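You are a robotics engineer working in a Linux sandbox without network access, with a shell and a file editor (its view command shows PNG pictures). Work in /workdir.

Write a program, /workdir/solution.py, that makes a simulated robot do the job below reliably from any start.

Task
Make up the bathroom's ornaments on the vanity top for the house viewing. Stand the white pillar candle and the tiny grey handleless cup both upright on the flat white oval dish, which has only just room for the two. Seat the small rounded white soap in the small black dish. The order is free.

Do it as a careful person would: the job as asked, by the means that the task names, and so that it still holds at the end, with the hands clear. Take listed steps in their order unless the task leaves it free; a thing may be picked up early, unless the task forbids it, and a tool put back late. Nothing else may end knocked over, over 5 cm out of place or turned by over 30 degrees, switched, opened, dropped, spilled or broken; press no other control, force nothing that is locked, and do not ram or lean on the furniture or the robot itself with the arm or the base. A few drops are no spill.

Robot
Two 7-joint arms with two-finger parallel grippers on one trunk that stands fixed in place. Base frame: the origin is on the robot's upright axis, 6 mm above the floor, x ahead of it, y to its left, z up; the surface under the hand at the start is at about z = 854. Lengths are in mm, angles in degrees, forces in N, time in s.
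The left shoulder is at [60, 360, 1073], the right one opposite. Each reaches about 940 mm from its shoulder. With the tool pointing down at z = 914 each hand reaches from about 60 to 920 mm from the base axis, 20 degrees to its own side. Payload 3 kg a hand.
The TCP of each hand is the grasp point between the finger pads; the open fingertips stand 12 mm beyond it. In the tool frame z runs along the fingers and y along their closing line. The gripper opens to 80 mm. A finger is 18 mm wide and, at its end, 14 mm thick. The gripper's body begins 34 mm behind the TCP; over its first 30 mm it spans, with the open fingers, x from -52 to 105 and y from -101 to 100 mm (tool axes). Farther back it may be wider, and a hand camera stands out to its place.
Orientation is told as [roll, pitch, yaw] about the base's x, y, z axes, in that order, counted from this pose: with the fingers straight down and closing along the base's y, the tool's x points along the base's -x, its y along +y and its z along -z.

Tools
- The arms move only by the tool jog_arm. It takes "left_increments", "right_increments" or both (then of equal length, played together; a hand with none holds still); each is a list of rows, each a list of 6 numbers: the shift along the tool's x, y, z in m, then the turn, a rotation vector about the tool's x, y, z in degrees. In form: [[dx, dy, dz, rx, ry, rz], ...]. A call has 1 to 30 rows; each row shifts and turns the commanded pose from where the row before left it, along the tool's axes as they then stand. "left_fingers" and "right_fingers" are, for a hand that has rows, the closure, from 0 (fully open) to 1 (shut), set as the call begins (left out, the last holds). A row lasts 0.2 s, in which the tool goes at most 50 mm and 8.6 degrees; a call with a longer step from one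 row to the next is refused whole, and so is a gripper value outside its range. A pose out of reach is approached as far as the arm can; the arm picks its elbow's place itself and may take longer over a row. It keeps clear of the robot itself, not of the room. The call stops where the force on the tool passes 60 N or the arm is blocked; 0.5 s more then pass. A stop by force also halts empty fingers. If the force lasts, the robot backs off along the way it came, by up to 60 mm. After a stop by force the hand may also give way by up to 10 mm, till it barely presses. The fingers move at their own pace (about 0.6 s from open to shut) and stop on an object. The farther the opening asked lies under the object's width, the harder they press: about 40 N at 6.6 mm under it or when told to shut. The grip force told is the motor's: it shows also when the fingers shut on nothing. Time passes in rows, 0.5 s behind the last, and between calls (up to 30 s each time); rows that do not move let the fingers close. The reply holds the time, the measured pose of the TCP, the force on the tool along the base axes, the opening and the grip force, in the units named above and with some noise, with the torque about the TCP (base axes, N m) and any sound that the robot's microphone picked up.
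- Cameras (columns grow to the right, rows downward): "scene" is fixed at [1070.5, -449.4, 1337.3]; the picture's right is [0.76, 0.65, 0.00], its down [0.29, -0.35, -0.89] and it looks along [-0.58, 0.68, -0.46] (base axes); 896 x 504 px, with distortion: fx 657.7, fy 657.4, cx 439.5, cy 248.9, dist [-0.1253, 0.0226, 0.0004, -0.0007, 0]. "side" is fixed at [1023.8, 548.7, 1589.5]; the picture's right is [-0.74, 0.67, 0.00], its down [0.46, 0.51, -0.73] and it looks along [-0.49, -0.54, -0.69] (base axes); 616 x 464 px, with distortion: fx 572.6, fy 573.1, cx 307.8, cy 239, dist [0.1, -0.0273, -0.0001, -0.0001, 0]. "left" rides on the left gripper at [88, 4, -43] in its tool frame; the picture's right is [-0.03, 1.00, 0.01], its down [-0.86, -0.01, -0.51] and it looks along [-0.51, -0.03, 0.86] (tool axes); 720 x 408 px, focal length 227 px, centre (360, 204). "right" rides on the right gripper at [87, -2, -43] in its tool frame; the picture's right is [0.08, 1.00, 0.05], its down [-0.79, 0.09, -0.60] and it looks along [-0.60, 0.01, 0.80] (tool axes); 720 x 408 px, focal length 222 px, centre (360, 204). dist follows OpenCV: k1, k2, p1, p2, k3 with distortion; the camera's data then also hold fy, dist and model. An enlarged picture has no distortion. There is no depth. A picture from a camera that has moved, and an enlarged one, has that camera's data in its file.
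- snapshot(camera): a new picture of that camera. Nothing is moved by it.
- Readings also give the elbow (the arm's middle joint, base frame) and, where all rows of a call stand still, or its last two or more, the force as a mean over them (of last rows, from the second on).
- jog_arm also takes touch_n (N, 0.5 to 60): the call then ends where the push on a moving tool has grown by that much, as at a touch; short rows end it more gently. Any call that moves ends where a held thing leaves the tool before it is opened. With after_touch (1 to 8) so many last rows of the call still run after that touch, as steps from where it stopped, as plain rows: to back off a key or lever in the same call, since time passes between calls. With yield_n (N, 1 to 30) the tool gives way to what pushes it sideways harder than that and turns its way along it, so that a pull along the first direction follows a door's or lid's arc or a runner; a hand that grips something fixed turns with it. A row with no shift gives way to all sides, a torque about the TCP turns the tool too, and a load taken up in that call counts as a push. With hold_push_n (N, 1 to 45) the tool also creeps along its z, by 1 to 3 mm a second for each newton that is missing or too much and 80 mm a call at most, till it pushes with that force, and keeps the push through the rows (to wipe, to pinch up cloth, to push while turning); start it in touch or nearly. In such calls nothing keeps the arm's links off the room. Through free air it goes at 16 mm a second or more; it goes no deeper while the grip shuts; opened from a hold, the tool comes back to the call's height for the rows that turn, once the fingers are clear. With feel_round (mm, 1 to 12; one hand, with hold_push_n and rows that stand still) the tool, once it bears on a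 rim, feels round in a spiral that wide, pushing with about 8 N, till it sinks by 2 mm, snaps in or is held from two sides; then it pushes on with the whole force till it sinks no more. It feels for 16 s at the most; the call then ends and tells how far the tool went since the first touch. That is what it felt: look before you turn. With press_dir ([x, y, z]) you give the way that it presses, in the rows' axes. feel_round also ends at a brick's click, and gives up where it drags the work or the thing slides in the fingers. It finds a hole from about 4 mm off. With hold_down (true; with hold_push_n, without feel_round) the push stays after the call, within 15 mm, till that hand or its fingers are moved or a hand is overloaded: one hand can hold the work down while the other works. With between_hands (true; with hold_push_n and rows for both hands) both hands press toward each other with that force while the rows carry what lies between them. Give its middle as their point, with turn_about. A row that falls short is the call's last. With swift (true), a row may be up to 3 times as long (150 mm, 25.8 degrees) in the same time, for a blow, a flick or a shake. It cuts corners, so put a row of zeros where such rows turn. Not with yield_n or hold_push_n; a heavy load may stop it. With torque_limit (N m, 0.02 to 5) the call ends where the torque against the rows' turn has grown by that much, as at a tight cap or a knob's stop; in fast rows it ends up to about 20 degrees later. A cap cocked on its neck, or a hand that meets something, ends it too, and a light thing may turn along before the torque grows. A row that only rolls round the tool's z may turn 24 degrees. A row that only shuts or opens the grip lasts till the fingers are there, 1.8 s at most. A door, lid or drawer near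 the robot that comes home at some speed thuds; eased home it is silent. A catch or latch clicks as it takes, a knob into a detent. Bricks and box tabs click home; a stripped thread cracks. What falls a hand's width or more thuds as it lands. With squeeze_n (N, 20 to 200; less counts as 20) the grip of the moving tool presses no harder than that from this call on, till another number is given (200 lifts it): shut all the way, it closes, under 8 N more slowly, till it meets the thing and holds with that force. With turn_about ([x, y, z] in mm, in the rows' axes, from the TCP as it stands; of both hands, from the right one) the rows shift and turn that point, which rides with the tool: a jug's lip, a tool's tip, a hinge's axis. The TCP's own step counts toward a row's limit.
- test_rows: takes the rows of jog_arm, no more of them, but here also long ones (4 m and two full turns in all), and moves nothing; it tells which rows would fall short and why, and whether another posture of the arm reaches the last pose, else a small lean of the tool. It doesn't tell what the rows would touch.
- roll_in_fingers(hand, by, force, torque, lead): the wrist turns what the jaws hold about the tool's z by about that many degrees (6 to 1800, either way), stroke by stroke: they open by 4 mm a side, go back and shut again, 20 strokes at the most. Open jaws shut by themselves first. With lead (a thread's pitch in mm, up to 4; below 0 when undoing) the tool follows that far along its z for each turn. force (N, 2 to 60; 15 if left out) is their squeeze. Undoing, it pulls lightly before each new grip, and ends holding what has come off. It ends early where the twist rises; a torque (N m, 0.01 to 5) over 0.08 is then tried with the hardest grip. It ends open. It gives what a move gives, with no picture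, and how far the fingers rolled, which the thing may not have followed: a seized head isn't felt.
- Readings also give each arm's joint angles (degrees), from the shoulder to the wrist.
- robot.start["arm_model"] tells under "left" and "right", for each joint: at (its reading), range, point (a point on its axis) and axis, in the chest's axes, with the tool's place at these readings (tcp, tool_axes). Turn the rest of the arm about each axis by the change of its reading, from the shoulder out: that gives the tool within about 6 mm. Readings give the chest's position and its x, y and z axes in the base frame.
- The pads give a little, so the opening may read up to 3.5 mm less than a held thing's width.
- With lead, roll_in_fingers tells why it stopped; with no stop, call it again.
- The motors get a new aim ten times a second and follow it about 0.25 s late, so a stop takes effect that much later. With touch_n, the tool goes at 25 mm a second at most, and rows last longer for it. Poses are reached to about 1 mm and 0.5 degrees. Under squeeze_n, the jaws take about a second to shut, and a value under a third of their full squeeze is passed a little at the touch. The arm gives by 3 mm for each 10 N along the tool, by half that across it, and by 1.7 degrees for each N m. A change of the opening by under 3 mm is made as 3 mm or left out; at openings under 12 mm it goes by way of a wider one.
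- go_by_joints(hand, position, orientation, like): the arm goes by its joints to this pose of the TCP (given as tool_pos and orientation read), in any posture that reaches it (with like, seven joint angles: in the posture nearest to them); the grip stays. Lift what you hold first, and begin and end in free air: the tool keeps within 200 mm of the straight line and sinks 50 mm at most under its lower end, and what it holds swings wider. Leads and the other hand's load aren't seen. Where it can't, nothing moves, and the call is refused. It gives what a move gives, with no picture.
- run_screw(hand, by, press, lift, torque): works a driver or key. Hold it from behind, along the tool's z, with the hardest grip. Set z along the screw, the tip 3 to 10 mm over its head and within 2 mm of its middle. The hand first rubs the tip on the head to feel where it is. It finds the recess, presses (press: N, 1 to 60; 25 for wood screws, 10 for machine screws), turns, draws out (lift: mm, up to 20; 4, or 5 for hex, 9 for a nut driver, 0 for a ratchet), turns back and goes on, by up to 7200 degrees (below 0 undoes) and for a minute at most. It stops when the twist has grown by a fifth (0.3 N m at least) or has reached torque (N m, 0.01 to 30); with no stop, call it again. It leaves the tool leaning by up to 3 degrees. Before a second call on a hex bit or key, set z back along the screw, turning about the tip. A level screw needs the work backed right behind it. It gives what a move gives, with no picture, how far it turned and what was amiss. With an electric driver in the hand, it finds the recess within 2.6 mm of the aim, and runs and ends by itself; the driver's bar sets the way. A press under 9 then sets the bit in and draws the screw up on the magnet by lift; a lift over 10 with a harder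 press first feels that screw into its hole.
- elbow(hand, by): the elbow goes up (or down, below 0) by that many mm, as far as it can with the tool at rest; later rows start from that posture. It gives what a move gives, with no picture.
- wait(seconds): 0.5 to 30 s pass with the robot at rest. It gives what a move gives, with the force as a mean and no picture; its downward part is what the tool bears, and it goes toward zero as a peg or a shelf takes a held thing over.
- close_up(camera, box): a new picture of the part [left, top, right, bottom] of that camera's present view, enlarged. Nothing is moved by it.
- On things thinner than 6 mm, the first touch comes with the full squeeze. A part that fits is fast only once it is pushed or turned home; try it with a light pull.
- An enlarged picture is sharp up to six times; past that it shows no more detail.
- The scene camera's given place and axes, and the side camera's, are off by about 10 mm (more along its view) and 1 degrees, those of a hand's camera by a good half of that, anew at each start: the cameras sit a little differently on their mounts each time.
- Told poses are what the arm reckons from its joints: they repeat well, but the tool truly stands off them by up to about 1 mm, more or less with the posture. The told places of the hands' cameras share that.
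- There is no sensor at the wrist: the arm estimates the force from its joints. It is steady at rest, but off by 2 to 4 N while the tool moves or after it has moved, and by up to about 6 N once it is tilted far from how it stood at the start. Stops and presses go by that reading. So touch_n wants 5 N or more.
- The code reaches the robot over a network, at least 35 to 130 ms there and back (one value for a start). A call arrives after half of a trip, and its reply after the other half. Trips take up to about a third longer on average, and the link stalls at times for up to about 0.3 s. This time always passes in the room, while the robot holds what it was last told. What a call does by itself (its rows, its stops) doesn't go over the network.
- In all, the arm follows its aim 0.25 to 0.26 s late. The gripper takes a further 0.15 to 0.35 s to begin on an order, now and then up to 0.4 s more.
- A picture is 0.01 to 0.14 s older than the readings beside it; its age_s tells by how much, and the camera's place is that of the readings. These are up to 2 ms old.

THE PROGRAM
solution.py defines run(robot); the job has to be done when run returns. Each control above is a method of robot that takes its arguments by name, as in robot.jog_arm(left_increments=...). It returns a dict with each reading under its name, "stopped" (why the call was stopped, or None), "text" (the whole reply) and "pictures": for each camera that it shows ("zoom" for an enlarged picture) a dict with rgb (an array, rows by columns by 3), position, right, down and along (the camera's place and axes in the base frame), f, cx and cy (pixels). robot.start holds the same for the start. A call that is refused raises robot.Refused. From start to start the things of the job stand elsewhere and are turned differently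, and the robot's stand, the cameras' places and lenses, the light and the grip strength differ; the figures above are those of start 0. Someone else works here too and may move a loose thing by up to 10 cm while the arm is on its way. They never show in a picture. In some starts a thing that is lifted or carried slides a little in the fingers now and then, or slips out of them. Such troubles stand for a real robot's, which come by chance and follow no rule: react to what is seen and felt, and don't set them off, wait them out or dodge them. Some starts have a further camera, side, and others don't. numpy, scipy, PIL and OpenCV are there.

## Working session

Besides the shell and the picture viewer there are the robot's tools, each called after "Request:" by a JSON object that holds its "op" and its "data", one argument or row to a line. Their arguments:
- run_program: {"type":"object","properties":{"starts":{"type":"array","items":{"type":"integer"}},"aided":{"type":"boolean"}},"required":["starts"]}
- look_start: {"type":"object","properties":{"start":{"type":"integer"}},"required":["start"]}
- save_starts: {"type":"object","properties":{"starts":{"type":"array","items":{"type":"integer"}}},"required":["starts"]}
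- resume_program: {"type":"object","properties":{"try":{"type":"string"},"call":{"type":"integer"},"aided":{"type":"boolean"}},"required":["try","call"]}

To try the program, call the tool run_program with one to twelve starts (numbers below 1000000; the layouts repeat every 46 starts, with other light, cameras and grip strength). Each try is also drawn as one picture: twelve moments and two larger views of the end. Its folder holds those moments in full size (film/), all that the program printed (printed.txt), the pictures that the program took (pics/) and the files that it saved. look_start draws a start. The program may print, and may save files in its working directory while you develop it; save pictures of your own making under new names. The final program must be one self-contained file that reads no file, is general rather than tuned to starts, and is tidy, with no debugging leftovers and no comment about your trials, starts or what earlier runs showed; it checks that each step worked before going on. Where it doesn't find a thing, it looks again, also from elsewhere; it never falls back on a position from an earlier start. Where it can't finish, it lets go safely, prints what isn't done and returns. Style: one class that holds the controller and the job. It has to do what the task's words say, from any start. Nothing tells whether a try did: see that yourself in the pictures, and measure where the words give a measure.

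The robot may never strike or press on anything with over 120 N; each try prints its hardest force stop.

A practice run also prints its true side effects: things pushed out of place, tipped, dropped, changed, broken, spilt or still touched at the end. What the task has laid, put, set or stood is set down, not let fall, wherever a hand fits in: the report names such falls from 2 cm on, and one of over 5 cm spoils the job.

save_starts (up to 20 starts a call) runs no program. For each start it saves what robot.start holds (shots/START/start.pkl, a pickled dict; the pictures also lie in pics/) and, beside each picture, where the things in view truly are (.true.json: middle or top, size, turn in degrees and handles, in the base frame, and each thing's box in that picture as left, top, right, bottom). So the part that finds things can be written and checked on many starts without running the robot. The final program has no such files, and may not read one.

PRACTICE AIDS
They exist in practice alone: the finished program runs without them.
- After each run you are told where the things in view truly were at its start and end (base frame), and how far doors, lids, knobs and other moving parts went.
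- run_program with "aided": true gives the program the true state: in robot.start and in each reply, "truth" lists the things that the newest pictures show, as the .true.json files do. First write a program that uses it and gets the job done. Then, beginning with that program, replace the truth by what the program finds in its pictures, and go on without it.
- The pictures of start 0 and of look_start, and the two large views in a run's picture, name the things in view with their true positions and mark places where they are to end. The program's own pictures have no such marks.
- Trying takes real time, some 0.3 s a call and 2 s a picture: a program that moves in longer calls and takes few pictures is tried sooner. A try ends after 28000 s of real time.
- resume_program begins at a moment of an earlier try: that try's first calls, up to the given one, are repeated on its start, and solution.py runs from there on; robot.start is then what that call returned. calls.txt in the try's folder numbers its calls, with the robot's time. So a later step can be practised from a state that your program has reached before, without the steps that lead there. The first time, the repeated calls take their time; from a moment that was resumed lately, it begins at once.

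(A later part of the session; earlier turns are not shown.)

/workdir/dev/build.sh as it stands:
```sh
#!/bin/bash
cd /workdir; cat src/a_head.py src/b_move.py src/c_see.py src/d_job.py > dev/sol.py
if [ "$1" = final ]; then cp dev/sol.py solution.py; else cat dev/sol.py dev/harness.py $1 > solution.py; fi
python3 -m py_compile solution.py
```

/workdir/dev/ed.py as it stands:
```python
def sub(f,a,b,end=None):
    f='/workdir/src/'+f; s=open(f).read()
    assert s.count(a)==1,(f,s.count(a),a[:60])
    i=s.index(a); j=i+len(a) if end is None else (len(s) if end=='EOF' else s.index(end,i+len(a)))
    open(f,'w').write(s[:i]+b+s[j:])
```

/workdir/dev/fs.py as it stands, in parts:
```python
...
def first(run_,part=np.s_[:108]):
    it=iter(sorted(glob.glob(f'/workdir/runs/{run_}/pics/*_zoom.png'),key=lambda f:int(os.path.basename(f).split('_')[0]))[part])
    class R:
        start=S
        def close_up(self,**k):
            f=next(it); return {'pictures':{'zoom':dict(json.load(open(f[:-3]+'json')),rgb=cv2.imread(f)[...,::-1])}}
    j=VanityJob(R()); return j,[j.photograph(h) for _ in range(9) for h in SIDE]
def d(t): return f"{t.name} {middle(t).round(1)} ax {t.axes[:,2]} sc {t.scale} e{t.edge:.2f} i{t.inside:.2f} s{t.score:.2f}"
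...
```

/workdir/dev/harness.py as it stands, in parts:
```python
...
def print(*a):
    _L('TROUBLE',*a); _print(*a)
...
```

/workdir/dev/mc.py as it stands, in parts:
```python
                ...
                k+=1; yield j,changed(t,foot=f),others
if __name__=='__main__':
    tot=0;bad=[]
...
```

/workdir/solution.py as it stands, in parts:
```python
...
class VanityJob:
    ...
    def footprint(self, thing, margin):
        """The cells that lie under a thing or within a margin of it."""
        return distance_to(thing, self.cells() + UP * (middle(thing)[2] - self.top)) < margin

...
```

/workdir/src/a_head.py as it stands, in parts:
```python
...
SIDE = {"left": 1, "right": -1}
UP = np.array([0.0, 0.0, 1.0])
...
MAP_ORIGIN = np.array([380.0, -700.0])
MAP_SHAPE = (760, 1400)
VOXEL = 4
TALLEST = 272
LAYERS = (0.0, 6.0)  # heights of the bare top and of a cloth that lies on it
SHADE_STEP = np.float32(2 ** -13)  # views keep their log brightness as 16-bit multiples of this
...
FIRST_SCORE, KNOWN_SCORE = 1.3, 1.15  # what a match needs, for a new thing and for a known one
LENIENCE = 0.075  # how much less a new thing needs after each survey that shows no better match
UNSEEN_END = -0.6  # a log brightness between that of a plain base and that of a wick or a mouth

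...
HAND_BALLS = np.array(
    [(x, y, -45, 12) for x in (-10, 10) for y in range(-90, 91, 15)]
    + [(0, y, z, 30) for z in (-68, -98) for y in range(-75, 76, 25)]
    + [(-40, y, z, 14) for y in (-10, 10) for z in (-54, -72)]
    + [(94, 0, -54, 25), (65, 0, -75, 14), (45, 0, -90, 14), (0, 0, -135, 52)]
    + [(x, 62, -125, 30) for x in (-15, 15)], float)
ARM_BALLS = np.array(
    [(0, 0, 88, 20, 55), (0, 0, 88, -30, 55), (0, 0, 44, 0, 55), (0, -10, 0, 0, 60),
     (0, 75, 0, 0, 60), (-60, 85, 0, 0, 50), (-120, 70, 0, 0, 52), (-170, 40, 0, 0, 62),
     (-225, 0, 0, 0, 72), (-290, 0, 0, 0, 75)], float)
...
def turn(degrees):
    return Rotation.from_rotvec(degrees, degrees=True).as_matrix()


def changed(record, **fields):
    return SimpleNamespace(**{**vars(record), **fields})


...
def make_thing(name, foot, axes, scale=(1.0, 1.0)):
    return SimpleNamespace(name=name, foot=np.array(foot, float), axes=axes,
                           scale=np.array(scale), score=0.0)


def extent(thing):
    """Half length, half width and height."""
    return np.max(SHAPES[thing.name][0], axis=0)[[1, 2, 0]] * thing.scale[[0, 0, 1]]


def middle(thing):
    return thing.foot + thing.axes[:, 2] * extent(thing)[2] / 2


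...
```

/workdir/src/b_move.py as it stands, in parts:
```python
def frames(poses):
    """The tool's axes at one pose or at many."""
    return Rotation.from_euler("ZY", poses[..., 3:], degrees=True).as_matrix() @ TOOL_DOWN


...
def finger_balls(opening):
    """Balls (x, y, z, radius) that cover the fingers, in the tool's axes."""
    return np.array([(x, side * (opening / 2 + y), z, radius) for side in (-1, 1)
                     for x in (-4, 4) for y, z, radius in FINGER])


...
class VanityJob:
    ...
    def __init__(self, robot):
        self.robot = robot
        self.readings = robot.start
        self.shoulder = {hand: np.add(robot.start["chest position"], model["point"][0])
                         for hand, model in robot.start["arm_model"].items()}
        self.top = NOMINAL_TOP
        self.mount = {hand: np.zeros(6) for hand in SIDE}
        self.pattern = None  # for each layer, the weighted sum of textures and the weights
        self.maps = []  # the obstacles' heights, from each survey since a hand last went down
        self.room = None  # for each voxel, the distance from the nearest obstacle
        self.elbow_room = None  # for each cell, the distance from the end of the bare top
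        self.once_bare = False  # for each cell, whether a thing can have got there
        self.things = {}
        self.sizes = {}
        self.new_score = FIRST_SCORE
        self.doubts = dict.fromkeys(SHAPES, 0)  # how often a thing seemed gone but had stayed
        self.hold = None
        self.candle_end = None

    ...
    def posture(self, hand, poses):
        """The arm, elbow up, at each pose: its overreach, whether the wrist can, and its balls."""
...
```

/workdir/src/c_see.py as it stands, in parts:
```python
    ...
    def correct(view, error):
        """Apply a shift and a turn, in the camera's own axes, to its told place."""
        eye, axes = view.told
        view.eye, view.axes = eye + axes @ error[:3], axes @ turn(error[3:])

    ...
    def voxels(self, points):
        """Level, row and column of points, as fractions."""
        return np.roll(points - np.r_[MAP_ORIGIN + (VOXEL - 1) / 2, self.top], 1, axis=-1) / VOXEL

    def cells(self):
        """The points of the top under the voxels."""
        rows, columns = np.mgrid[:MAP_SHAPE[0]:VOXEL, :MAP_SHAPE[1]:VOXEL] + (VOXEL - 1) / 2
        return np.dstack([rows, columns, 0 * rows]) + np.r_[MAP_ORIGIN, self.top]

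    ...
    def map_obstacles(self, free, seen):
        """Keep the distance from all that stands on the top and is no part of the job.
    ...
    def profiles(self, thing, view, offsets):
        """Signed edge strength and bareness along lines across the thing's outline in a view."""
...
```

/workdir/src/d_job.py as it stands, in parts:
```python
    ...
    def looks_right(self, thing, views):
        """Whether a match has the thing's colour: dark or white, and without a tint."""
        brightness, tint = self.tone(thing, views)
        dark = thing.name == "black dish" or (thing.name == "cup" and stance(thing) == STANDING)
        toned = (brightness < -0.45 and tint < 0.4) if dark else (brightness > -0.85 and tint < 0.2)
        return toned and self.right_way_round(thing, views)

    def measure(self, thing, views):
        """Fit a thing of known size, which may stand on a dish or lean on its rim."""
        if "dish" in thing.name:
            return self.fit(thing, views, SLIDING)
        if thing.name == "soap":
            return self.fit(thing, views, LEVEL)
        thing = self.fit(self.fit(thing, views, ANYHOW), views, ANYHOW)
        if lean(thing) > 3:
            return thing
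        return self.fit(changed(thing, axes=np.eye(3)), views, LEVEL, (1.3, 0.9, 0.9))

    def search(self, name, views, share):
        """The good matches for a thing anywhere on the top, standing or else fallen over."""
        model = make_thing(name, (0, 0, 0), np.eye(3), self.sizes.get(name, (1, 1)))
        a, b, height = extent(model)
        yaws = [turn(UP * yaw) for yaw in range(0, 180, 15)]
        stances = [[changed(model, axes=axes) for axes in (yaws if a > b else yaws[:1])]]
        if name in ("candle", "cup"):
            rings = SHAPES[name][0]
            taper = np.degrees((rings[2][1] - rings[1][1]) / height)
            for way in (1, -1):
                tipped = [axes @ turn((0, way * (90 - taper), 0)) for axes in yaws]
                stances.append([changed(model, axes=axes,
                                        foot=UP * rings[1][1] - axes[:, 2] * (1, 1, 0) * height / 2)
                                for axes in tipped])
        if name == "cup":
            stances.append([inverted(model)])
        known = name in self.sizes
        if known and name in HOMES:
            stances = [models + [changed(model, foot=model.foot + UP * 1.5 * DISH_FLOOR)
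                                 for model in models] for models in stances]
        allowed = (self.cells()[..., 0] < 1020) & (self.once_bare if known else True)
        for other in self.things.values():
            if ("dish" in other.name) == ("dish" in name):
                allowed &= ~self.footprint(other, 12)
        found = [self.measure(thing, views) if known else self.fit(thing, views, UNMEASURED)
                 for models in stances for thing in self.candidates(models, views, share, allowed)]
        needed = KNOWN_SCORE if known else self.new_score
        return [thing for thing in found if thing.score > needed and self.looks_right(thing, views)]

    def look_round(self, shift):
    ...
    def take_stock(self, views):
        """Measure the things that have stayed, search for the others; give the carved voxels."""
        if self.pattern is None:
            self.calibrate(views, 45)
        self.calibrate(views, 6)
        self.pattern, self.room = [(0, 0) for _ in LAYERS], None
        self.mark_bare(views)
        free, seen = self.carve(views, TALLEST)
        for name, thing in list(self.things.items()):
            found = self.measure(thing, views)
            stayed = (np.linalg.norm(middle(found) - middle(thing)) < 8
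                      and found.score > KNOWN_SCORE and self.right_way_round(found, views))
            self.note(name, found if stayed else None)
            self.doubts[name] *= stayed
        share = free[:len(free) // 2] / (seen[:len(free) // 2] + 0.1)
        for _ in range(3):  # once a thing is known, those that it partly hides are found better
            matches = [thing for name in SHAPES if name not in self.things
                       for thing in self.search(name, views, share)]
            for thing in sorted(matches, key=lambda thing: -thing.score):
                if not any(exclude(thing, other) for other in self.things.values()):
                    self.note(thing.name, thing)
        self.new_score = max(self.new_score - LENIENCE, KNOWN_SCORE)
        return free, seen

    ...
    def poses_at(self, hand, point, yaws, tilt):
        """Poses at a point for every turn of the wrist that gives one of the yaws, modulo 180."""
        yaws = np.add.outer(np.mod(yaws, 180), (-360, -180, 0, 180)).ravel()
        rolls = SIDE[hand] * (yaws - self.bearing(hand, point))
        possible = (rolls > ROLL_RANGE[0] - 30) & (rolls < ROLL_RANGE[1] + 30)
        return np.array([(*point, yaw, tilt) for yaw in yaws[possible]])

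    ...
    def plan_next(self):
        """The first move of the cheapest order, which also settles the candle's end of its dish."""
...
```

Request:
{"op": "run_program", "data": {
  "starts": [460,462,463,464,465,466,467,468,470,471,472,473]
}}

```text
start 460: the program ran to its end; ended at 341 s after 401 calls; force stops 0; side effects: none; picture: runs/023_start460/film.png
truly, at the start (base frame, mm): pillar candle middle [702.0, -87.0, 893.0], turned -113.0 degrees; oval candle dish middle [630.0, 276.0, 860.0], turned 25.0 degrees; votive cup middle [838.0, 6.0, 880.0], turned 7.0 degrees; guest soap middle [772.0, 258.0, 873.0], turned 97.0 degrees; guest soap dish top [627.0, -100.0, 858.0], turned 110.0 degrees; cream cleanser flip lid middle [595.0, 477.0, 1065.0], turned to -0.0 degrees (shut 0.0, open 150.0); small soap dish middle [627.0, -100.0, 860.0], turned 110.0 degrees; cream cleanser middle [595.0, 477.0, 957.0], turned 157.0 degrees; box of gauze pads middle [674.0, 71.0, 907.0], turned -162.0 degrees; wide-tooth comb middle [907.0, -109.0, 857.0], turned -86.0 degrees; measuring jug middle [884.0, 478.0, 927.0], turned -108.0 degrees
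truly, at the end (base frame, mm): pillar candle middle [650.0, 286.0, 897.0], turned -69.0 degrees; oval candle dish middle [630.0, 277.0, 860.0], turned 25.0 degrees; votive cup middle [603.0, 264.0, 884.0], turned 7.0 degrees; guest soap middle [627.0, -101.0, 877.0], turned 62.0 degrees; guest soap dish top [627.0, -101.0, 858.0], turned 110.0 degrees; cream cleanser flip lid middle [595.0, 477.0, 1065.0], turned to -0.0 degrees (shut 0.0, open 150.0); fan switch middle [233.0, -717.0, 1187.0], turned to -7.0 degrees (shut -7.0, open 7.0); cream cleanser middle [595.0, 477.0, 957.0], turned 157.0 degrees
truly, parts that move: cream cleanser flip lid turns from 0 (shut) to 150 (open) degrees: -0 at the start, -0 to -0 on the way, -0 at the end; fan switch turns from -7 (shut) to 7 (open) degrees: -7 at the start, -7 to -7 on the way, -7 at the end; hair dryer switch slides from 0 (shut) to 18 (open) mm: -0 at the start, -0 to -0 on the way, -0 at the end; top right vanity drawer slides from 0 (shut) to 615 (open) mm: 0 at the start, 0 to 0 on the way, 0 at the end; spray bottle trigger turns from 0 (shut) to 20 (open) degrees: -0 at the start, -0 to -0 on the way, -0 at the end; top left vanity drawer slides from 0 (shut) to 615 (open) mm: 0 at the start, 0 to 0 on the way, 0 at the end; second left vanity drawer slides from 0 (shut) to 615 (open) mm: 0 at the start, 0 to 0 on the way, 0 at the end

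start 462: the program ran to its end; ended at 430 s after 543 calls; force stops 0; side effects: none; picture: runs/023_start462/film.png
truly, at the start (base frame, mm): pillar candle middle [758.0, 415.0, 900.0], turned -153.0 degrees; oval candle dish middle [758.0, 167.0, 867.0], turned 91.0 degrees; votive cup middle [603.0, -217.0, 888.0], turned 163.0 degrees; guest soap middle [587.0, -318.0, 880.0], turned 85.0 degrees; guest soap dish top [765.0, -97.0, 865.0], turned 116.0 degrees; small soap dish middle [765.0, -97.0, 867.0], turned 116.0 degrees; measuring jug middle [910.0, 395.0, 934.0], turned -93.0 degrees; hair dryer middle [930.0, -414.0, 892.0], turned 86.0 degrees; wide-tooth comb middle [885.0, -169.0, 864.0], turned 73.0 degrees
truly, at the end (base frame, mm): pillar candle middle [757.0, 190.0, 904.0], turned -99.0 degrees; oval candle dish middle [758.0, 166.0, 867.0], turned 91.0 degrees; votive cup middle [758.0, 137.0, 892.0], turned 165.0 degrees; guest soap middle [765.0, -97.0, 886.0], turned 100.0 degrees; guest soap dish top [766.0, -96.0, 865.0], turned 116.0 degrees; fan switch middle [178.0, -734.0, 1195.0], turned to -7.0 degrees (shut -7.0, open 7.0)
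truly, parts that move: fan switch turns from -7 (shut) to 7 (open) degrees: -7 at the start, -7 to -7 on the way, -7 at the end; hair dryer switch slides from 0 (shut) to 18 (open) mm: -0 at the start, -0 to -0 on the way, -0 at the end; top right vanity drawer slides from 0 (shut) to 615 (open) mm: 0 at the start, 0 to 0 on the way, 0 at the end; spray bottle trigger turns from 0 (shut) to 20 (open) degrees: -0 at the start, -0 to -0 on the way, -0 at the end; top left vanity drawer slides from 0 (shut) to 615 (open) mm: 0 at the start, 0 to 0 on the way, 0 at the end; second right vanity drawer slides from 0 (shut) to 615 (open) mm: 0 at the start, 0 to 0 on the way, 0 at the end; second left vanity drawer slides from 0 (shut) to 615 (open) mm: 0 at the start, 0 to 0 on the way, 0 at the end; third left vanity drawer slides from 0 (shut) to 615 (open) mm: 0 at the start, 0 to 0 on the way, 0 at the end
Looking again: the soap slipped out of the fingers.

start 463: the program ran to its end; ended at 283 s after 392 calls; force stops 0; side effects: none; picture: runs/023_start463/film.png
truly, at the start (base frame, mm): pillar candle middle [577.0, 21.0, 902.0], turned -14.0 degrees; oval candle dish middle [707.0, 75.0, 870.0], turned 124.0 degrees; votive cup middle [692.0, 200.0, 890.0], turned -4.0 degrees; guest soap middle [626.0, -357.0, 883.0], turned 42.0 degrees; guest soap dish top [748.0, -293.0, 868.0], turned 3.0 degrees; lid middle [601.0, -146.0, 1066.0], turned 143.0 degrees; mouthwash bottle middle [601.0, -146.0, 971.0], turned 143.0 degrees; small soap dish middle [748.0, -293.0, 870.0], turned 3.0 degrees
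truly, at the end (base frame, mm): pillar candle middle [719.0, 57.0, 906.0], turned -21.0 degrees; oval candle dish middle [707.0, 75.0, 870.0], turned 124.0 degrees; votive cup middle [691.0, 99.0, 894.0], turned -3.0 degrees; guest soap middle [746.0, -292.0, 887.0], turned -34.0 degrees; guest soap dish top [746.0, -293.0, 868.0], turned 3.0 degrees; fan switch middle [210.0, -813.0, 1197.0], turned to -7.0 degrees (shut -7.0, open 7.0); lid middle [601.0, -146.0, 1066.0], turned 143.0 degrees
truly, parts that move: fan switch turns from -7 (shut) to 7 (open) degrees: -7 at the start, -7 to -7 on the way, -7 at the end; spray bottle trigger turns from 0 (shut) to 20 (open) degrees: -0 at the start, -0 to -0 on the way, -0 at the end; hair dryer switch slides from 0 (shut) to 18 (open) mm: -0 at the start, -0 to -0 on the way, -0 at the end; top left vanity drawer slides from 0 (shut) to 615 (open) mm: 0 at the start, 0 to 0 on the way, 0 at the end; top right vanity drawer slides from 0 (shut) to 615 (open) mm: 0 at the start, 0 to 0 on the way, 0 at the end; second left vanity drawer slides from 0 (shut) to 615 (open) mm: 0 at the start, 0 to 0 on the way, 0 at the end; third left vanity drawer slides from 0 (shut) to 615 (open) mm: 0 at the start, 0 to 0 on the way, 0 at the end; second right vanity drawer slides from 0 (shut) to 615 (open) mm: 0 at the start, 0 to 0 on the way, 0 at the end

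start 464: the program ran to its end; ended at 382 s after 535 calls; force stops 0; side effects: none; picture: runs/023_start464/film.png
truly, at the start (base frame, mm): pillar candle middle [647.0, -16.0, 901.0], turned 75.0 degrees; oval candle dish middle [733.0, 119.0, 868.0], turned 29.0 degrees; votive cup middle [587.0, 150.0, 888.0], turned -22.0 degrees; guest soap middle [771.0, -109.0, 881.0], turned -137.0 degrees; guest soap dish top [687.0, -83.0, 866.0], turned -168.0 degrees; shampoo cap middle [673.0, -263.0, 1073.0], turned -133.0 degrees; shampoo bottle middle [673.0, -263.0, 970.0], turned -133.0 degrees; lid middle [720.0, 370.0, 953.0], turned -100.0 degrees; pill bottle middle [720.0, 370.0, 910.0], turned -100.0 degrees; small soap dish middle [687.0, -83.0, 868.0], turned -168.0 degrees
truly, at the end (base frame, mm): pillar candle middle [714.0, 108.0, 905.0], turned 92.0 degrees; oval candle dish middle [734.0, 119.0, 868.0], turned 29.0 degrees; votive cup middle [759.0, 134.0, 892.0], turned -23.0 degrees; guest soap middle [688.0, -83.0, 885.0], turned -102.0 degrees; guest soap dish top [686.0, -84.0, 866.0], turned -168.0 degrees; shampoo cap middle [673.0, -263.0, 1073.0], turned -133.0 degrees; lid middle [720.0, 370.0, 953.0], turned -100.0 degrees; shampoo bottle middle [673.0, -263.0, 970.0], turned -133.0 degrees; pill bottle middle [720.0, 370.0, 910.0], turned -100.0 degrees
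truly, parts that move: hair dryer switch slides from 0 (shut) to 18 (open) mm: -0 at the start, -0 to -0 on the way, -0 at the end; spray bottle trigger turns from 0 (shut) to 20 (open) degrees: -0 at the start, -0 to -0 on the way, -0 at the end; top left vanity drawer slides from 0 (shut) to 615 (open) mm: 0 at the start, 0 to 0 on the way, 0 at the end; second left vanity drawer slides from 0 (shut) to 615 (open) mm: 0 at the start, 0 to 0 on the way, 0 at the end; third left vanity drawer slides from 0 (shut) to 615 (open) mm: 0 at the start, 0 to 0 on the way, 0 at the end; top right vanity drawer slides from 0 (shut) to 615 (open) mm: 0 at the start, 0 to 0 on the way, 0 at the end
Looking again: the candle is not where it should be.

start 465: the program ran to its end; ended at 317 s after 393 calls; force stops 0; side effects: none; picture: runs/023_start465/film.png
truly, at the start (base frame, mm): pillar candle middle [751.0, -43.0, 889.0], turned 25.0 degrees; oval candle dish middle [793.0, 141.0, 856.0], turned 31.0 degrees; votive cup middle [665.0, 270.0, 876.0], turned 73.0 degrees; guest soap middle [825.0, -148.0, 869.0], turned -122.0 degrees; guest soap dish top [611.0, -70.0, 854.0], turned 108.0 degrees; small soap dish middle [611.0, -70.0, 856.0], turned 108.0 degrees; measuring jug middle [947.0, 421.0, 923.0], turned -27.0 degrees
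truly, at the end (base frame, mm): pillar candle middle [812.0, 153.0, 893.0], turned 67.0 degrees; oval candle dish middle [793.0, 141.0, 856.0], turned 31.0 degrees; votive cup middle [767.0, 127.0, 880.0], turned 74.0 degrees; guest soap middle [612.0, -70.0, 873.0], turned -125.0 degrees; guest soap dish top [612.0, -70.0, 854.0], turned 108.0 degrees; fan switch middle [299.0, -780.0, 1184.0], turned to -7.0 degrees (shut -7.0, open 7.0)
truly, parts that move: fan switch turns from -7 (shut) to 7 (open) degrees: -7 at the start, -7 to -7 on the way, -7 at the end; hair dryer switch slides from 0 (shut) to 18 (open) mm: -0 at the start, -0 to -0 on the way, -0 at the end; spray bottle trigger turns from 0 (shut) to 20 (open) degrees: -0 at the start, -0 to -0 on the way, -0 at the end; top left vanity drawer slides from 0 (shut) to 615 (open) mm: 0 at the start, 0 to 0 on the way, 0 at the end; second left vanity drawer slides from 0 (shut) to 615 (open) mm: 0 at the start, 0 to 0 on the way, 0 at the end; third left vanity drawer slides from 0 (shut) to 615 (open) mm: 0 at the start, 0 to 0 on the way, 0 at the end; top right vanity drawer slides from 0 (shut) to 615 (open) mm: 0 at the start, 0 to 0 on the way, 0 at the end; second right vanity drawer slides from 0 (shut) to 615 (open) mm: 0 at the start, 0 to 0 on the way, 0 at the end

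start 466: the program ran to its end; ended at 313 s after 394 calls; force stops 0; side effects: none; picture: runs/023_start466/film.png
truly, at the start (base frame, mm): pillar candle middle [657.0, -7.0, 904.0], turned 175.0 degrees; oval candle dish middle [718.0, 122.0, 871.0], turned -168.0 degrees; votive cup middle [763.0, -342.0, 891.0], turned 163.0 degrees; guest soap middle [819.0, 320.0, 884.0], turned 39.0 degrees; guest soap dish top [791.0, -58.0, 869.0], turned 25.0 degrees; lid middle [617.0, -355.0, 956.0], turned 131.0 degrees; pill bottle middle [617.0, -355.0, 913.0], turned 131.0 degrees
truly, at the end (base frame, mm): pillar candle middle [739.0, 126.0, 908.0], turned 176.0 degrees; oval candle dish middle [718.0, 122.0, 871.0], turned -168.0 degrees; votive cup middle [688.0, 115.0, 895.0], turned 143.0 degrees; guest soap middle [792.0, -58.0, 888.0], turned -36.0 degrees; guest soap dish top [791.0, -58.0, 869.0], turned 25.0 degrees; fan switch middle [283.0, -776.0, 1199.0], turned to -7.0 degrees (shut -7.0, open 7.0); lid middle [617.0, -355.0, 956.0], turned 131.0 degrees; pill bottle middle [617.0, -355.0, 913.0], turned 131.0 degrees
truly, parts that move: fan switch turns from -7 (shut) to 7 (open) degrees: -7 at the start, -7 to -7 on the way, -7 at the end; hair dryer switch slides from 0 (shut) to 18 (open) mm: -0 at the start, -0 to -0 on the way, -0 at the end; top right vanity drawer slides from 0 (shut) to 615 (open) mm: 0 at the start, 0 to 0 on the way, 0 at the end; spray bottle trigger turns from 0 (shut) to 20 (open) degrees: -0 at the start, -0 to -0 on the way, -0 at the end; second right vanity drawer slides from 0 (shut) to 615 (open) mm: 0 at the start, 0 to 0 on the way, 0 at the end; top left vanity drawer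 slides from 0 (shut) to 615 (open) mm: 0 at the start, 0 to 0 on the way, 0 at the end; second left vanity drawer slides from 0 (shut) to 615 (open) mm: 0 at the start, 0 to 0 on the way, 0 at the end

start 467: the program ran to its end; ended at 284 s after 394 calls; force stops 0; side effects: none; picture: runs/023_start467/film.png
truly, at the start (base frame, mm): pillar candle middle [883.0, -61.0, 901.0], turned 76.0 degrees; oval candle dish middle [638.0, 97.0, 869.0], turned -8.0 degrees; votive cup middle [641.0, 326.0, 889.0], turned 109.0 degrees; guest soap middle [733.0, -128.0, 882.0], turned 125.0 degrees; guest soap dish top [850.0, 28.0, 867.0], turned 100.0 degrees; junior shampoo bottle flip lid middle [737.0, 448.0, 1063.0], turned to -0.0 degrees (shut 0.0, open 150.0); junior shampoo bottle middle [737.0, 447.0, 960.0], turned 135.0 degrees
truly, at the end (base frame, mm): pillar candle middle [616.0, 101.0, 905.0], turned 56.0 degrees; oval candle dish middle [638.0, 97.0, 869.0], turned -8.0 degrees; votive cup middle [668.0, 93.0, 893.0], turned 107.0 degrees; guest soap middle [850.0, 27.0, 886.0], turned 165.0 degrees; guest soap dish top [850.0, 28.0, 867.0], turned 100.0 degrees; fan switch middle [296.0, -699.0, 1196.0], turned to -7.0 degrees (shut -7.0, open 7.0); junior shampoo bottle flip lid middle [737.0, 448.0, 1063.0], turned to -0.0 degrees (shut 0.0, open 150.0); junior shampoo bottle middle [737.0, 447.0, 960.0], turned 135.0 degrees
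truly, parts that move: junior shampoo bottle flip lid turns from 0 (shut) to 150 (open) degrees: -0 at the start, -0 to -0 on the way, -0 at the end; fan switch turns from -7 (shut) to 7 (open) degrees: -7 at the start, -7 to -7 on the way, -7 at the end; top right vanity drawer slides from 0 (shut) to 615 (open) mm: 0 at the start, 0 to 0 on the way, 0 at the end; hair dryer switch slides from 0 (shut) to 18 (open) mm: -0 at the start, -0 to -0 on the way, -0 at the end; top left vanity drawer slides from 0 (shut) to 615 (open) mm: 0 at the start, 0 to 0 on the way, 0 at the end; second left vanity drawer slides from 0 (shut) to 615 (open) mm: 0 at the start, 0 to 0 on the way, 0 at the end; second right vanity drawer slides from 0 (shut) to 615 (open) mm: 0 at the start, 0 to 0 on the way, 0 at the end

start 468: the program ran to its end; ended at 306 s after 395 calls; force stops 0; side effects: none; picture: runs/023_start468/film.png
truly, at the start (base frame, mm): pillar candle middle [804.0, -185.0, 904.0], turned 90.0 degrees; oval candle dish middle [615.0, 21.0, 871.0], turned -92.0 degrees; votive cup middle [746.0, -244.0, 892.0], turned -14.0 degrees; guest soap middle [625.0, 312.0, 885.0], turned -31.0 degrees; guest soap dish top [635.0, -208.0, 870.0], turned 46.0 degrees; small soap dish middle [635.0, -208.0, 871.0], turned 46.0 degrees; box of gauze pads middle [678.0, 479.0, 918.0], turned -88.0 degrees; measuring jug middle [907.0, 381.0, 938.0], turned -25.0 degrees; top left vanity drawer middle [840.0, 96.0, 747.0], slid to 0.0 (shut 0.0, open 615.0)
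truly, at the end (base frame, mm): pillar candle middle [614.0, -2.0, 908.0], turned 102.0 degrees; oval candle dish middle [616.0, 22.0, 871.0], turned -92.0 degrees; votive cup middle [616.0, 50.0, 896.0], turned -16.0 degrees; guest soap middle [635.0, -207.0, 889.0], turned -43.0 degrees; guest soap dish top [635.0, -208.0, 870.0], turned 46.0 degrees; fan switch middle [182.0, -753.0, 1199.0], turned to -7.0 degrees (shut -7.0, open 7.0); box of gauze pads middle [678.0, 479.0, 918.0], turned -88.0 degrees
truly, parts that move: top left vanity drawer slides from 0 (shut) to 615 (open) mm: 0 at the start, 0 to 0 on the way, 0 at the end; hair dryer switch slides from 0 (shut) to 18 (open) mm: -0 at the start, -0 to -0 on the way, -0 at the end; top right vanity drawer slides from 0 (shut) to 615 (open) mm: 0 at the start, 0 to 0 on the way, 0 at the end; spray bottle trigger turns from 0 (shut) to 20 (open) degrees: -0 at the start, -0 to -0 on the way, -0 at the end; second right vanity drawer slides from 0 (shut) to 615 (open) mm: 0 at the start, 0 to 0 on the way, 0 at the end; second left vanity drawer slides from 0 (shut) to 615 (open) mm: 0 at the start, 0 to 0 on the way, 0 at the end; fan switch turns from -7 (shut) to 7 (open) degrees: -7 at the start, -7 to -7 on the way, -7 at the end

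start 470: the program ran to its end; ended at 417 s after 601 calls; force stops 0; side effects: none; picture: runs/023_start470/film.png
truly, at the start (base frame, mm): pillar candle middle [584.0, -178.0, 893.0], turned 6.0 degrees; oval candle dish middle [725.0, 115.0, 860.0], turned 173.0 degrees; votive cup middle [579.0, 255.0, 880.0], turned 73.0 degrees; guest soap middle [789.0, -279.0, 873.0], turned 10.0 degrees; guest soap dish top [707.0, -195.0, 858.0], turned -145.0 degrees; box of bandages middle [552.0, 389.0, 907.0], turned 98.0 degrees; toilet roll middle [724.0, 393.0, 904.0], turned -114.0 degrees; small soap dish middle [707.0, -195.0, 860.0], turned -145.0 degrees; measuring jug middle [861.0, 455.0, 927.0], turned -66.0 degrees; wide-tooth comb middle [851.0, -94.0, 857.0], turned -27.0 degrees
truly, at the end (base frame, mm): pillar candle middle [747.0, 114.0, 897.0], turned 4.0 degrees; oval candle dish middle [725.0, 115.0, 860.0], turned 173.0 degrees; votive cup middle [696.0, 120.0, 884.0], turned 66.0 degrees; guest soap middle [832.0, -331.0, 873.0], turned 10.0 degrees; guest soap dish top [707.0, -195.0, 858.0], turned -145.0 degrees; box of bandages middle [552.0, 389.0, 907.0], turned 98.0 degrees; fan switch middle [269.0, -788.0, 1188.0], turned to -7.0 degrees (shut -7.0, open 7.0); toilet roll middle [724.0, 393.0, 904.0], turned -114.0 degrees
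truly, parts that move: fan switch turns from -7 (shut) to 7 (open) degrees: -7 at the start, -7 to -7 on the way, -7 at the end; spray bottle trigger turns from 0 (shut) to 20 (open) degrees: -0 at the start, -0 to -0 on the way, -0 at the end; hair dryer switch slides from 0 (shut) to 18 (open) mm: -0 at the start, -0 to -0 on the way, -0 at the end; top left vanity drawer slides from 0 (shut) to 615 (open) mm: 0 at the start, 0 to 0 on the way, 0 at the end; top right vanity drawer slides from 0 (shut) to 615 (open) mm: 0 at the start, 0 to 0 on the way, 0 at the end; second left vanity drawer slides from 0 (shut) to 615 (open) mm: 0 at the start, 0 to 0 on the way, 0 at the end; third left vanity drawer slides from 0 (shut) to 615 (open) mm: 0 at the start, 0 to 0 on the way, 0 at the end; second right vanity drawer slides from 0 (shut) to 615 (open) mm: 0 at the start, 0 to 0 on the way, 0 at the end
Looking again: the soap is not where it should be.
Not done: the soap is not on the black dish.

start 471: the program ran to its end; ended at 496 s after 682 calls; force stops 0; side effects: none; picture: runs/023_start471/film.png
truly, at the start (base frame, mm): pillar candle middle [531.0, -29.0, 908.0], turned -72.0 degrees; oval candle dish middle [685.0, 179.0, 875.0], turned -28.0 degrees; votive cup middle [506.0, 409.0, 895.0], turned 20.0 degrees; guest soap middle [552.0, -293.0, 888.0], turned -70.0 degrees; guest soap dish top [779.0, -19.0, 873.0], turned -177.0 degrees; small soap dish middle [779.0, -19.0, 875.0], turned -177.0 degrees; measuring jug middle [862.0, 476.0, 942.0], turned -39.0 degrees; wide-tooth comb middle [875.0, -85.0, 872.0], turned -117.0 degrees; hair dryer middle [951.0, -314.0, 899.0], turned 94.0 degrees; face cloth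 middle [931.0, 226.0, 872.0], its own corners [[1090.0, 92.0, 872.0], [1067.0, 373.0, 874.0], [782.0, 355.0, 872.0], [806.0, 73.0, 874.0]], 100% lying open; top left vanity drawer middle [800.0, 185.0, 751.0], slid to 0.0 (shut 0.0, open 615.0); hair dryer switch middle [973.0, -356.0, 917.0], slid to -0.0 (shut 0.0, open 18.0); sponge middle [794.0, 627.0, 886.0]
truly, at the end (base frame, mm): pillar candle middle [704.0, 169.0, 912.0], turned -71.0 degrees; oval candle dish middle [685.0, 179.0, 875.0], turned -28.0 degrees; votive cup middle [659.0, 194.0, 899.0], turned 18.0 degrees; guest soap middle [781.0, -21.0, 892.0], turned -128.0 degrees; guest soap dish top [782.0, -23.0, 873.0], turned -176.0 degrees; fan switch middle [252.0, -739.0, 1203.0], turned to -7.0 degrees (shut -7.0, open 7.0)
truly, parts that move: top left vanity drawer slides from 0 (shut) to 615 (open) mm: 0 at the start, 0 to 0 on the way, 0 at the end; hair dryer switch slides from 0 (shut) to 18 (open) mm: -0 at the start, -0 to -0 on the way, -0 at the end; fan switch turns from -7 (shut) to 7 (open) degrees: -7 at the start, -7 to -7 on the way, -7 at the end; spray bottle trigger turns from 0 (shut) to 20 (open) degrees: -0 at the start, -0 to -0 on the way, -0 at the end; top right vanity drawer slides from 0 (shut) to 615 (open) mm: 0 at the start, 0 to 0 on the way, 0 at the end; second right vanity drawer slides from 0 (shut) to 615 (open) mm: 0 at the start, 0 to 0 on the way, 0 at the end; second left vanity drawer slides from 0 (shut) to 615 (open) mm: 0 at the start, 0 to 0 on the way, 0 at the end; third left vanity drawer slides from 0 (shut) to 615 (open) mm: 0 at the start, 0 to 0 on the way, 0 at the end
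Looking again: the soap is not where it should be.
Looking again: the soap slipped out of the fingers.

start 472: the program ran to its end; ended at 286 s after 395 calls; force stops 0; side effects: none; picture: runs/023_start472/film.png
truly, at the start (base frame, mm): pillar candle middle [737.0, 107.0, 905.0], turned 17.0 degrees; oval candle dish middle [631.0, 261.0, 873.0], turned -122.0 degrees; votive cup middle [739.0, -281.0, 893.0], turned -65.0 degrees; guest soap middle [569.0, -95.0, 886.0], turned 169.0 degrees; guest soap dish top [781.0, -95.0, 871.0], turned 101.0 degrees; box of bandages middle [570.0, -289.0, 919.0], turned -57.0 degrees; funnel middle [664.0, 510.0, 929.0], turned -17.0 degrees; measuring jug middle [816.0, 398.0, 939.0], turned -121.0 degrees; small soap dish middle [781.0, -95.0, 873.0], turned 101.0 degrees; sponge middle [814.0, 546.0, 883.0]
truly, at the end (base frame, mm): pillar candle middle [642.0, 279.0, 909.0], turned 21.0 degrees; oval candle dish middle [631.0, 261.0, 873.0], turned -122.0 degrees; votive cup middle [617.0, 236.0, 897.0], turned -66.0 degrees; guest soap middle [781.0, -95.0, 890.0], turned -155.0 degrees; guest soap dish top [781.0, -95.0, 871.0], turned 101.0 degrees; box of bandages middle [570.0, -289.0, 919.0], turned -57.0 degrees; funnel middle [664.0, 510.0, 929.0], turned -17.0 degrees
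truly, parts that move: hair dryer switch slides from 0 (shut) to 18 (open) mm: -0 at the start, -0 to -0 on the way, -0 at the end; top left vanity drawer slides from 0 (shut) to 615 (open) mm: 0 at the start, 0 to 0 on the way, 0 at the end; top right vanity drawer slides from 0 (shut) to 615 (open) mm: 0 at the start, 0 to 0 on the way, 0 at the end; second right vanity drawer slides from 0 (shut) to 615 (open) mm: 0 at the start, 0 to 0 on the way, 0 at the end; second left vanity drawer slides from 0 (shut) to 615 (open) mm: 0 at the start, 0 to 0 on the way, 0 at the end

start 473: the program ran to its end; ended at 284 s after 395 calls; force stops 0; side effects: none; picture: runs/023_start473/film.png
truly, at the start (base frame, mm): pillar candle middle [791.0, 403.0, 904.0], turned -5.0 degrees; oval candle dish middle [614.0, 65.0, 872.0], turned -74.0 degrees; votive cup middle [654.0, -78.0, 892.0], turned -81.0 degrees; guest soap middle [760.0, -178.0, 885.0], turned 43.0 degrees; guest soap dish top [732.0, -9.0, 870.0], turned 179.0 degrees; lid middle [781.0, 232.0, 995.0], turned 1.0 degrees; medicine bottle middle [781.0, 232.0, 934.0], turned 1.0 degrees; small soap dish middle [732.0, -9.0, 872.0], turned 179.0 degrees
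truly, at the end (base frame, mm): pillar candle middle [622.0, 42.0, 908.0], turned 12.0 degrees; oval candle dish middle [615.0, 65.0, 872.0], turned -73.0 degrees; votive cup middle [607.0, 94.0, 896.0], turned -84.0 degrees; guest soap middle [732.0, -9.0, 889.0], turned 40.0 degrees; guest soap dish top [732.0, -9.0, 870.0], turned 179.0 degrees; fan switch middle [350.0, -701.0, 1199.0], turned to -7.0 degrees (shut -7.0, open 7.0)
truly, parts that move: fan switch turns from -7 (shut) to 7 (open) degrees: -7 at the start, -7 to -7 on the way, -7 at the end; hair dryer switch slides from 0 (shut) to 18 (open) mm: -0 at the start, -0 to -0 on the way, -0 at the end; top left vanity drawer slides from 0 (shut) to 615 (open) mm: 0 at the start, 0 to 0 on the way, 0 at the end; spray bottle trigger turns from 0 (shut) to 20 (open) degrees: -0 at the start, -0 to -0 on the way, -0 at the end; top right vanity drawer slides from 0 (shut) to 615 (open) mm: 0 at the start, 0 to 0 on the way, 0 at the end; second left vanity drawer slides from 0 (shut) to 615 (open) mm: 0 at the start, 0 to 0 on the way, 0 at the end; second right vanity drawer slides from 0 (shut) to 615 (open) mm: 0 at the start, 0 to 0 on the way, 0 at the end
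```

```bash
cd /workdir/dev && cat > why.py <<'EOF'
from fs import *
def why(j,name,share,n=8):
    t=j.things[name]; p=t.foot+UP*share*extent(t)[2]; others=[o for o in j.things.values() if o is not t]
    for hand in SIDE:
        res=[]
        for tilt in range(-40,71,5):
            P=j.poses_at(hand,p,np.arange(0,180,5),tilt)
            over,able,arm=j.posture(hand,P)
            balls=np.vstack([HAND_BALLS*(1,SIDE[hand],1,1),finger_balls(2*extent(t)[0]+20)])
            c=P[:,None,:3]+balls[:,:3]@frames(P).transpose(0,2,1)
            R=lambda c:ndimage.map_coordinates(j.room,np.moveaxis(j.voxels(c),-1,0),order=1,mode='nearest')
            gh=(R(c)-balls[:,3]); ga=R(arm)-ARM_BALLS[:,4]; gt=(c[...,2]-j.top-balls[:,3]).min(1)
            for k in np.flatnonzero(able):
                res.append((min(gh[k].min(),ga[k].min(),-over[k]+5,gt[k]+4),P[k,3],tilt,over[k],gh[k].min(),gh[k].argmin(),ga[k].min(),gt[k]))
        res.sort(reverse=True); print(hand,'score yaw tilt over hand ball arm top')
        for r in res[:n if res[0][0]>-40 else 1]: print('  ',np.round(np.array(r,float)))
if __name__=='__main__':
    j,views=first('023_start470'); j.map_obstacles(*j.take_stock(views)); j.maps.clear()
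    for n,p in (('candle',(747,114)),('cup',(696,120))): j.things[n]=changed(j.things[n],foot=np.r_[p,j.top+4])
    for part in (np.s_[-324:-216],np.s_[-216:-108],np.s_[-108:]):
        _,views=first('023_start470',part)
        for v in views: j.correct(v,j.mount[v.hand])
        j.map_obstacles(*j.take_stock(views)); print(d(j.things['soap']))
    out=[]
    for k in (13,15):
        v=views[k]; warp=v.lens@v.axes.T@np.c_[(0,1,0),(1,0,0),np.r_[MAP_ORIGIN,j.top]-v.eye]
        out.append(np.clip(cv2.warpPerspective(np.exp(v.shade*SHADE_STEP),warp,MAP_SHAPE[::-1],flags=1|cv2.WARP_INVERSE_MAP)[250:650,100:600],0,255).astype(np.uint8))
    cv2.imwrite('/tmp/e.png',np.hstack(out))
    j.robot=j.pattern=None; pickle.dump(vars(j),open('/tmp/j470.pkl','wb'))
    why(j,'soap',.76)
    h=np.min(j.maps,axis=0).astype(int)*4; c=j.cells()
    print('     ',*['%4d'%y for y in c[0,60:108:3,1]])
    for r in range(110,140,3): print('%4d '%c[r,0,0],*['%4d'%v if v else '   .' for v in h[r,60:108:3]])
EOF
python3 why.py
```

```text
soap [ 702.1 -698.2  873.6] ax [0. 0. 1.] sc [0.99 0.97] e0.53 i0.00 s1.39
soap [ 687.5 -700.6  870.2] ax [0. 0. 1.] sc [0.99 0.97] e0.47 i0.03 s1.31
soap [ 688.7 -701.2  869.7] ax [0. 0. 1.] sc [0.99 0.97] e0.53 i0.00 s1.37
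left score yaw tilt over hand ball arm top
   [-318. -230.   55.  323.  -24.   39.   32.   10.]
right score yaw tilt over hand ball arm top
   [   3.  100.   40. -121.    3.   54.    4.   10.]
   [   3.  100.   45. -122.    3.   54.   14.   11.]
   [   2.   95.   45. -115.    2.   55.   25.   11.]
   [   1.   95.   40. -114.    1.   56.   15.   10.]
   [   0.   95.   35. -113.    0.   56.    6.   10.]
   [  -1.   90.   50. -108.   -1.   56.   48.   11.]
   [  -1.   95.   30. -111.   -1.   56.   -0.   10.]
   [  -1.  -85.  -30. -111.   -1.   60.   -0.    0.]
      -458 -446 -434 -422 -410 -398 -386 -374 -362 -350 -338 -326 -314 -302 -290 -278
 821     .    .    .    .    .    .    .    .    .   28   40   52   48    .    .    .
 833     .    .    .    .    .    .    .    .   16   36   44   52   40    .    .    .
 845     .    .    .    .    .    .    .    .   16   28   40   56   40    .    .    .
 857     .    .    .    .    .    .    .    .   12   28   68   48   56   60    .    .
 869    48   76   72  100  108  112  120  124  120  116  120  116  112  112   96   84
 881    80   80   92  100  108  116  116  112  116  108  104  108  104  100  100   88
 893    76   88   96  104  108  108  104  104  100  100   96   92   96   92   88   88
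 905    76   84   92  104  100   96   96   96   92   92   84   84   84   80   80   88
 917    76   88   88  100  104   88   84   84   84   80   76   72   72   68   72   64
 929    68   76   84   88   96   80   76   76   72   68   64   60   56   52   52   36
```

View /tmp/e.png

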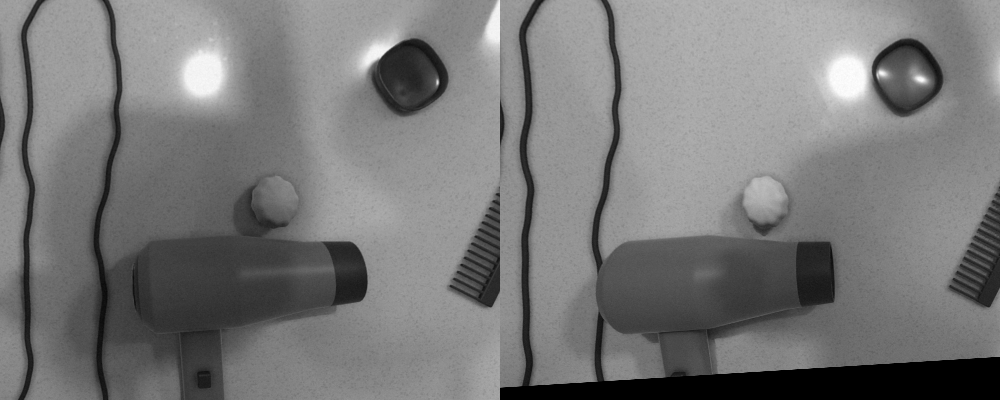

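```bash
cd /workdir/dev && cat > c470.py <<'EOF'
from fs import *
j,views=first('023_start470'); j.map_obstacles(*j.take_stock(views)); j.maps.clear()
for n,p in (('candle',(747,114)),('cup',(696,120))): j.things[n]=changed(j.things[n],foot=np.r_[p,j.top+4])
oc=j.candidates
def cand(*a):
    r=oc(*a)
    if '-v' in sys.argv:
        for t in r:
            f=j.measure(t,views); print(' ',middle(t)[:2],'->',middle(f).round(),'e%.2f s%.2f'%(f.edge,f.score),j.looks_right(f,views))
    return r
j.candidates=cand
for part in (np.s_[-324:-216],np.s_[-216:-108]):
    _,views=first('023_start470',part)
    for v in views: j.correct(v,j.mount[v.hand])
    j.map_obstacles(*j.take_stock(views)); t=j.things.get('soap'); print('kept',t and d(t))
    if t: print('lines',[int(j.profiles(t,v,np.arange(-8,8.1,.25)).on_top.sum()) for v in views])
    t=j.measure(make_thing('soap',(832,-331,j.top),turn(UP*10),j.sizes['soap']),views); print('true',d(t),j.looks_right(t,views))
    m=j.plan_next(); print('plan',m.name,m.cost,m.grasp)
EOF
python3 c470.py -v
```

```text
  [ 825.5 -330.5] -> [ 830. -328.  872.] e0.60 s1.19 True
  [ 829.5 -326.5] -> [ 832. -330.  872.] e0.66 s1.20 True
  [ 693.5 -190.5] -> [ 701. -194.  862.] e0.70 s1.01 False
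  [ 705.5 -182.5] -> [ 706. -187.  864.] e0.70 s1.07 False
  [ 701.5 -690.5] -> [ 702. -698.  874.] e0.53 s1.39 True
  [ 701.5 -690.5] -> [ 702. -698.  874.] e0.53 s1.39 True
  [ 881.5 -286.5] -> [ 889. -290.  879.] e0.67 s0.83 False
  [ 893.5 -286.5] -> [ 893. -287.  879.] e0.69 s0.84 False
kept soap [ 702.1 -698.2  873.6] ax [0. 0. 1.] sc [0.99 0.97] e0.53 i0.00 s1.39
lines [0, 33, 0, 0, 0, 0, 0, 0, 0, 16, 0, 0, 0, 38, 0, 13, 0, 0]
true soap [ 831.8 -330.5  871.5] ax [0. 0. 1.] sc [0.99 0.97] e0.65 i0.00 s1.21 True
plan None inf None
  [ 825.5 -330.5] -> [ 831. -330.  871.] e0.64 s1.14 True
  [ 829.5 -326.5] -> [ 831. -330.  872.] e0.69 s1.12 True
  [ 705.5 -182.5] -> [ 706. -187.  863.] e0.71 s1.05 False
  [ 701.5 -186.5] -> [ 703. -189.  863.] e0.72 s1.00 False
  [ 685.5 -698.5] -> [ 687. -701.  870.] e0.47 s1.31 True
  [ 689.5 -698.5] -> [ 692. -701.  870.] e0.48 s1.29 True
  [ 889.5 -278.5] -> [ 894. -284.  879.] e0.68 s0.82 False
  [ 889.5 -286.5] -> [ 891. -287.  878.] e0.67 s0.81 False
kept soap [ 687.5 -700.6  870.2] ax [0. 0. 1.] sc [0.99 0.97] e0.47 i0.03 s1.31
lines [0, 37, 0, 19, 0, 0, 0, 0, 0, 26, 0, 0, 0, 41, 0, 25, 0, 0]
true soap [ 831.9 -330.6  871.8] ax [0. 0. 1.] sc [0.99 0.97] e0.70 i0.00 s1.13 True
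plan None inf None
```

```bash
cd /workdir && cat > dev/e_.py <<'EOF'
from ed import sub
sub('a_head.py','''LENIENCE = 0.075  # how much less a new thing needs after each survey that shows no better match
''','''LENIENCE = (0, 0.1, 0.2)  # how much less it needs as further surveys show no better match
''')
sub('a_head.py','''VOXEL = 4
''','''SEARCH_LIMITS = (1020, 600)  # nearer the map's edge, too little of an outline is seen
VOXEL = 4
''')
sub('b_move.py','''        self.new_score = FIRST_SCORE
''','')
sub('d_job.py','''        self.new_score = max(self.new_score - LENIENCE, KNOWN_SCORE)
''','')
sub('d_job.py','''        allowed = (self.cells()[..., 0] < 1020) & (self.once_bare if known else True)
''','''        allowed = (np.abs(self.cells()[..., :2]) < SEARCH_LIMITS).all(axis=-1)
        allowed &= self.once_bare if known else True
''')
sub('d_job.py','''        needed = KNOWN_SCORE if known else self.new_score
        return [thing for thing in found if thing.score > needed and self.looks_right(thing, views)]
''','''        return [thing for thing in found if self.credible(thing) and self.looks_right(thing, views)]
''')
sub('d_job.py','''    def measure(self, thing, views):
''','''    def credible(self, thing):
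        """Whether a match scores enough; a known thing cannot be where clutter has always been."""
        score = thing.score + LENIENCE[min(len(self.maps), len(LENIENCE) - 1)]
        if thing.name not in self.sizes:
            return score > FIRST_SCORE
        ground = self.once_bare[self.footprint(thing, 0)]
        return score > KNOWN_SCORE and ground.sum() > 0.45 * len(ground)

    def measure(self, thing, views):
''')
sub('d_job.py','''and found.score > KNOWN_SCORE and self''','''and self.credible(found) and self''')
sub('b_move.py','''        self.once_bare = False  # for each cell, whether a thing can have got there
''','''        self.once_bare = np.zeros(self.cells().shape[:2], bool)  # where a thing can have got to
''')
EOF
(cd dev && python3 e_.py) && dev/build.sh final && awk 'length>100 {print FILENAME": "FNR": "$0}' solution.py; cd dev; sed -i "s/j.looks_right(f,views))/j.looks_right(f,views),j.once_bare[j.footprint(f,0)].mean().round(2))/; /'lines'/d" c470.py; python3 c470.py -v
```

```text
  [ 825.5 -330.5] -> [ 830. -328.  872.] e0.60 s1.19 True 1.0
  [ 829.5 -326.5] -> [ 832. -330.  872.] e0.66 s1.20 True 1.0
  [ 693.5 -190.5] -> [ 701. -194.  862.] e0.70 s1.01 False 1.0
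  [ 705.5 -182.5] -> [ 706. -187.  864.] e0.70 s1.07 False 1.0
  [ 881.5 -286.5] -> [ 889. -290.  879.] e0.67 s0.83 False 0.33
  [ 893.5 -286.5] -> [ 893. -287.  879.] e0.69 s0.84 False 0.3
  [ 905.5 -270.5] -> [ 900. -269.  883.] e0.58 s0.58 False 0.64
  [ 893.5 -286.5] -> [ 893. -287.  879.] e0.70 s0.85 False 0.33
kept soap [ 831.9 -330.1  871.5] ax [0. 0. 1.] sc [0.99 0.97] e0.66 i0.00 s1.20
true soap [ 831.8 -330.5  871.5] ax [0. 0. 1.] sc [0.99 0.97] e0.65 i0.00 s1.21 True
plan None inf None
kept soap [ 831.9 -330.6  871.8] ax [0. 0. 1.] sc [0.99 0.97] e0.70 i0.00 s1.13
true soap [ 831.9 -330.6  871.8] ax [0. 0. 1.] sc [0.99 0.97] e0.70 i0.00 s1.13 True
plan soap 17.943158917659336 [ 831.9  -330.59  881.15  -13.42  -28.  ]
```

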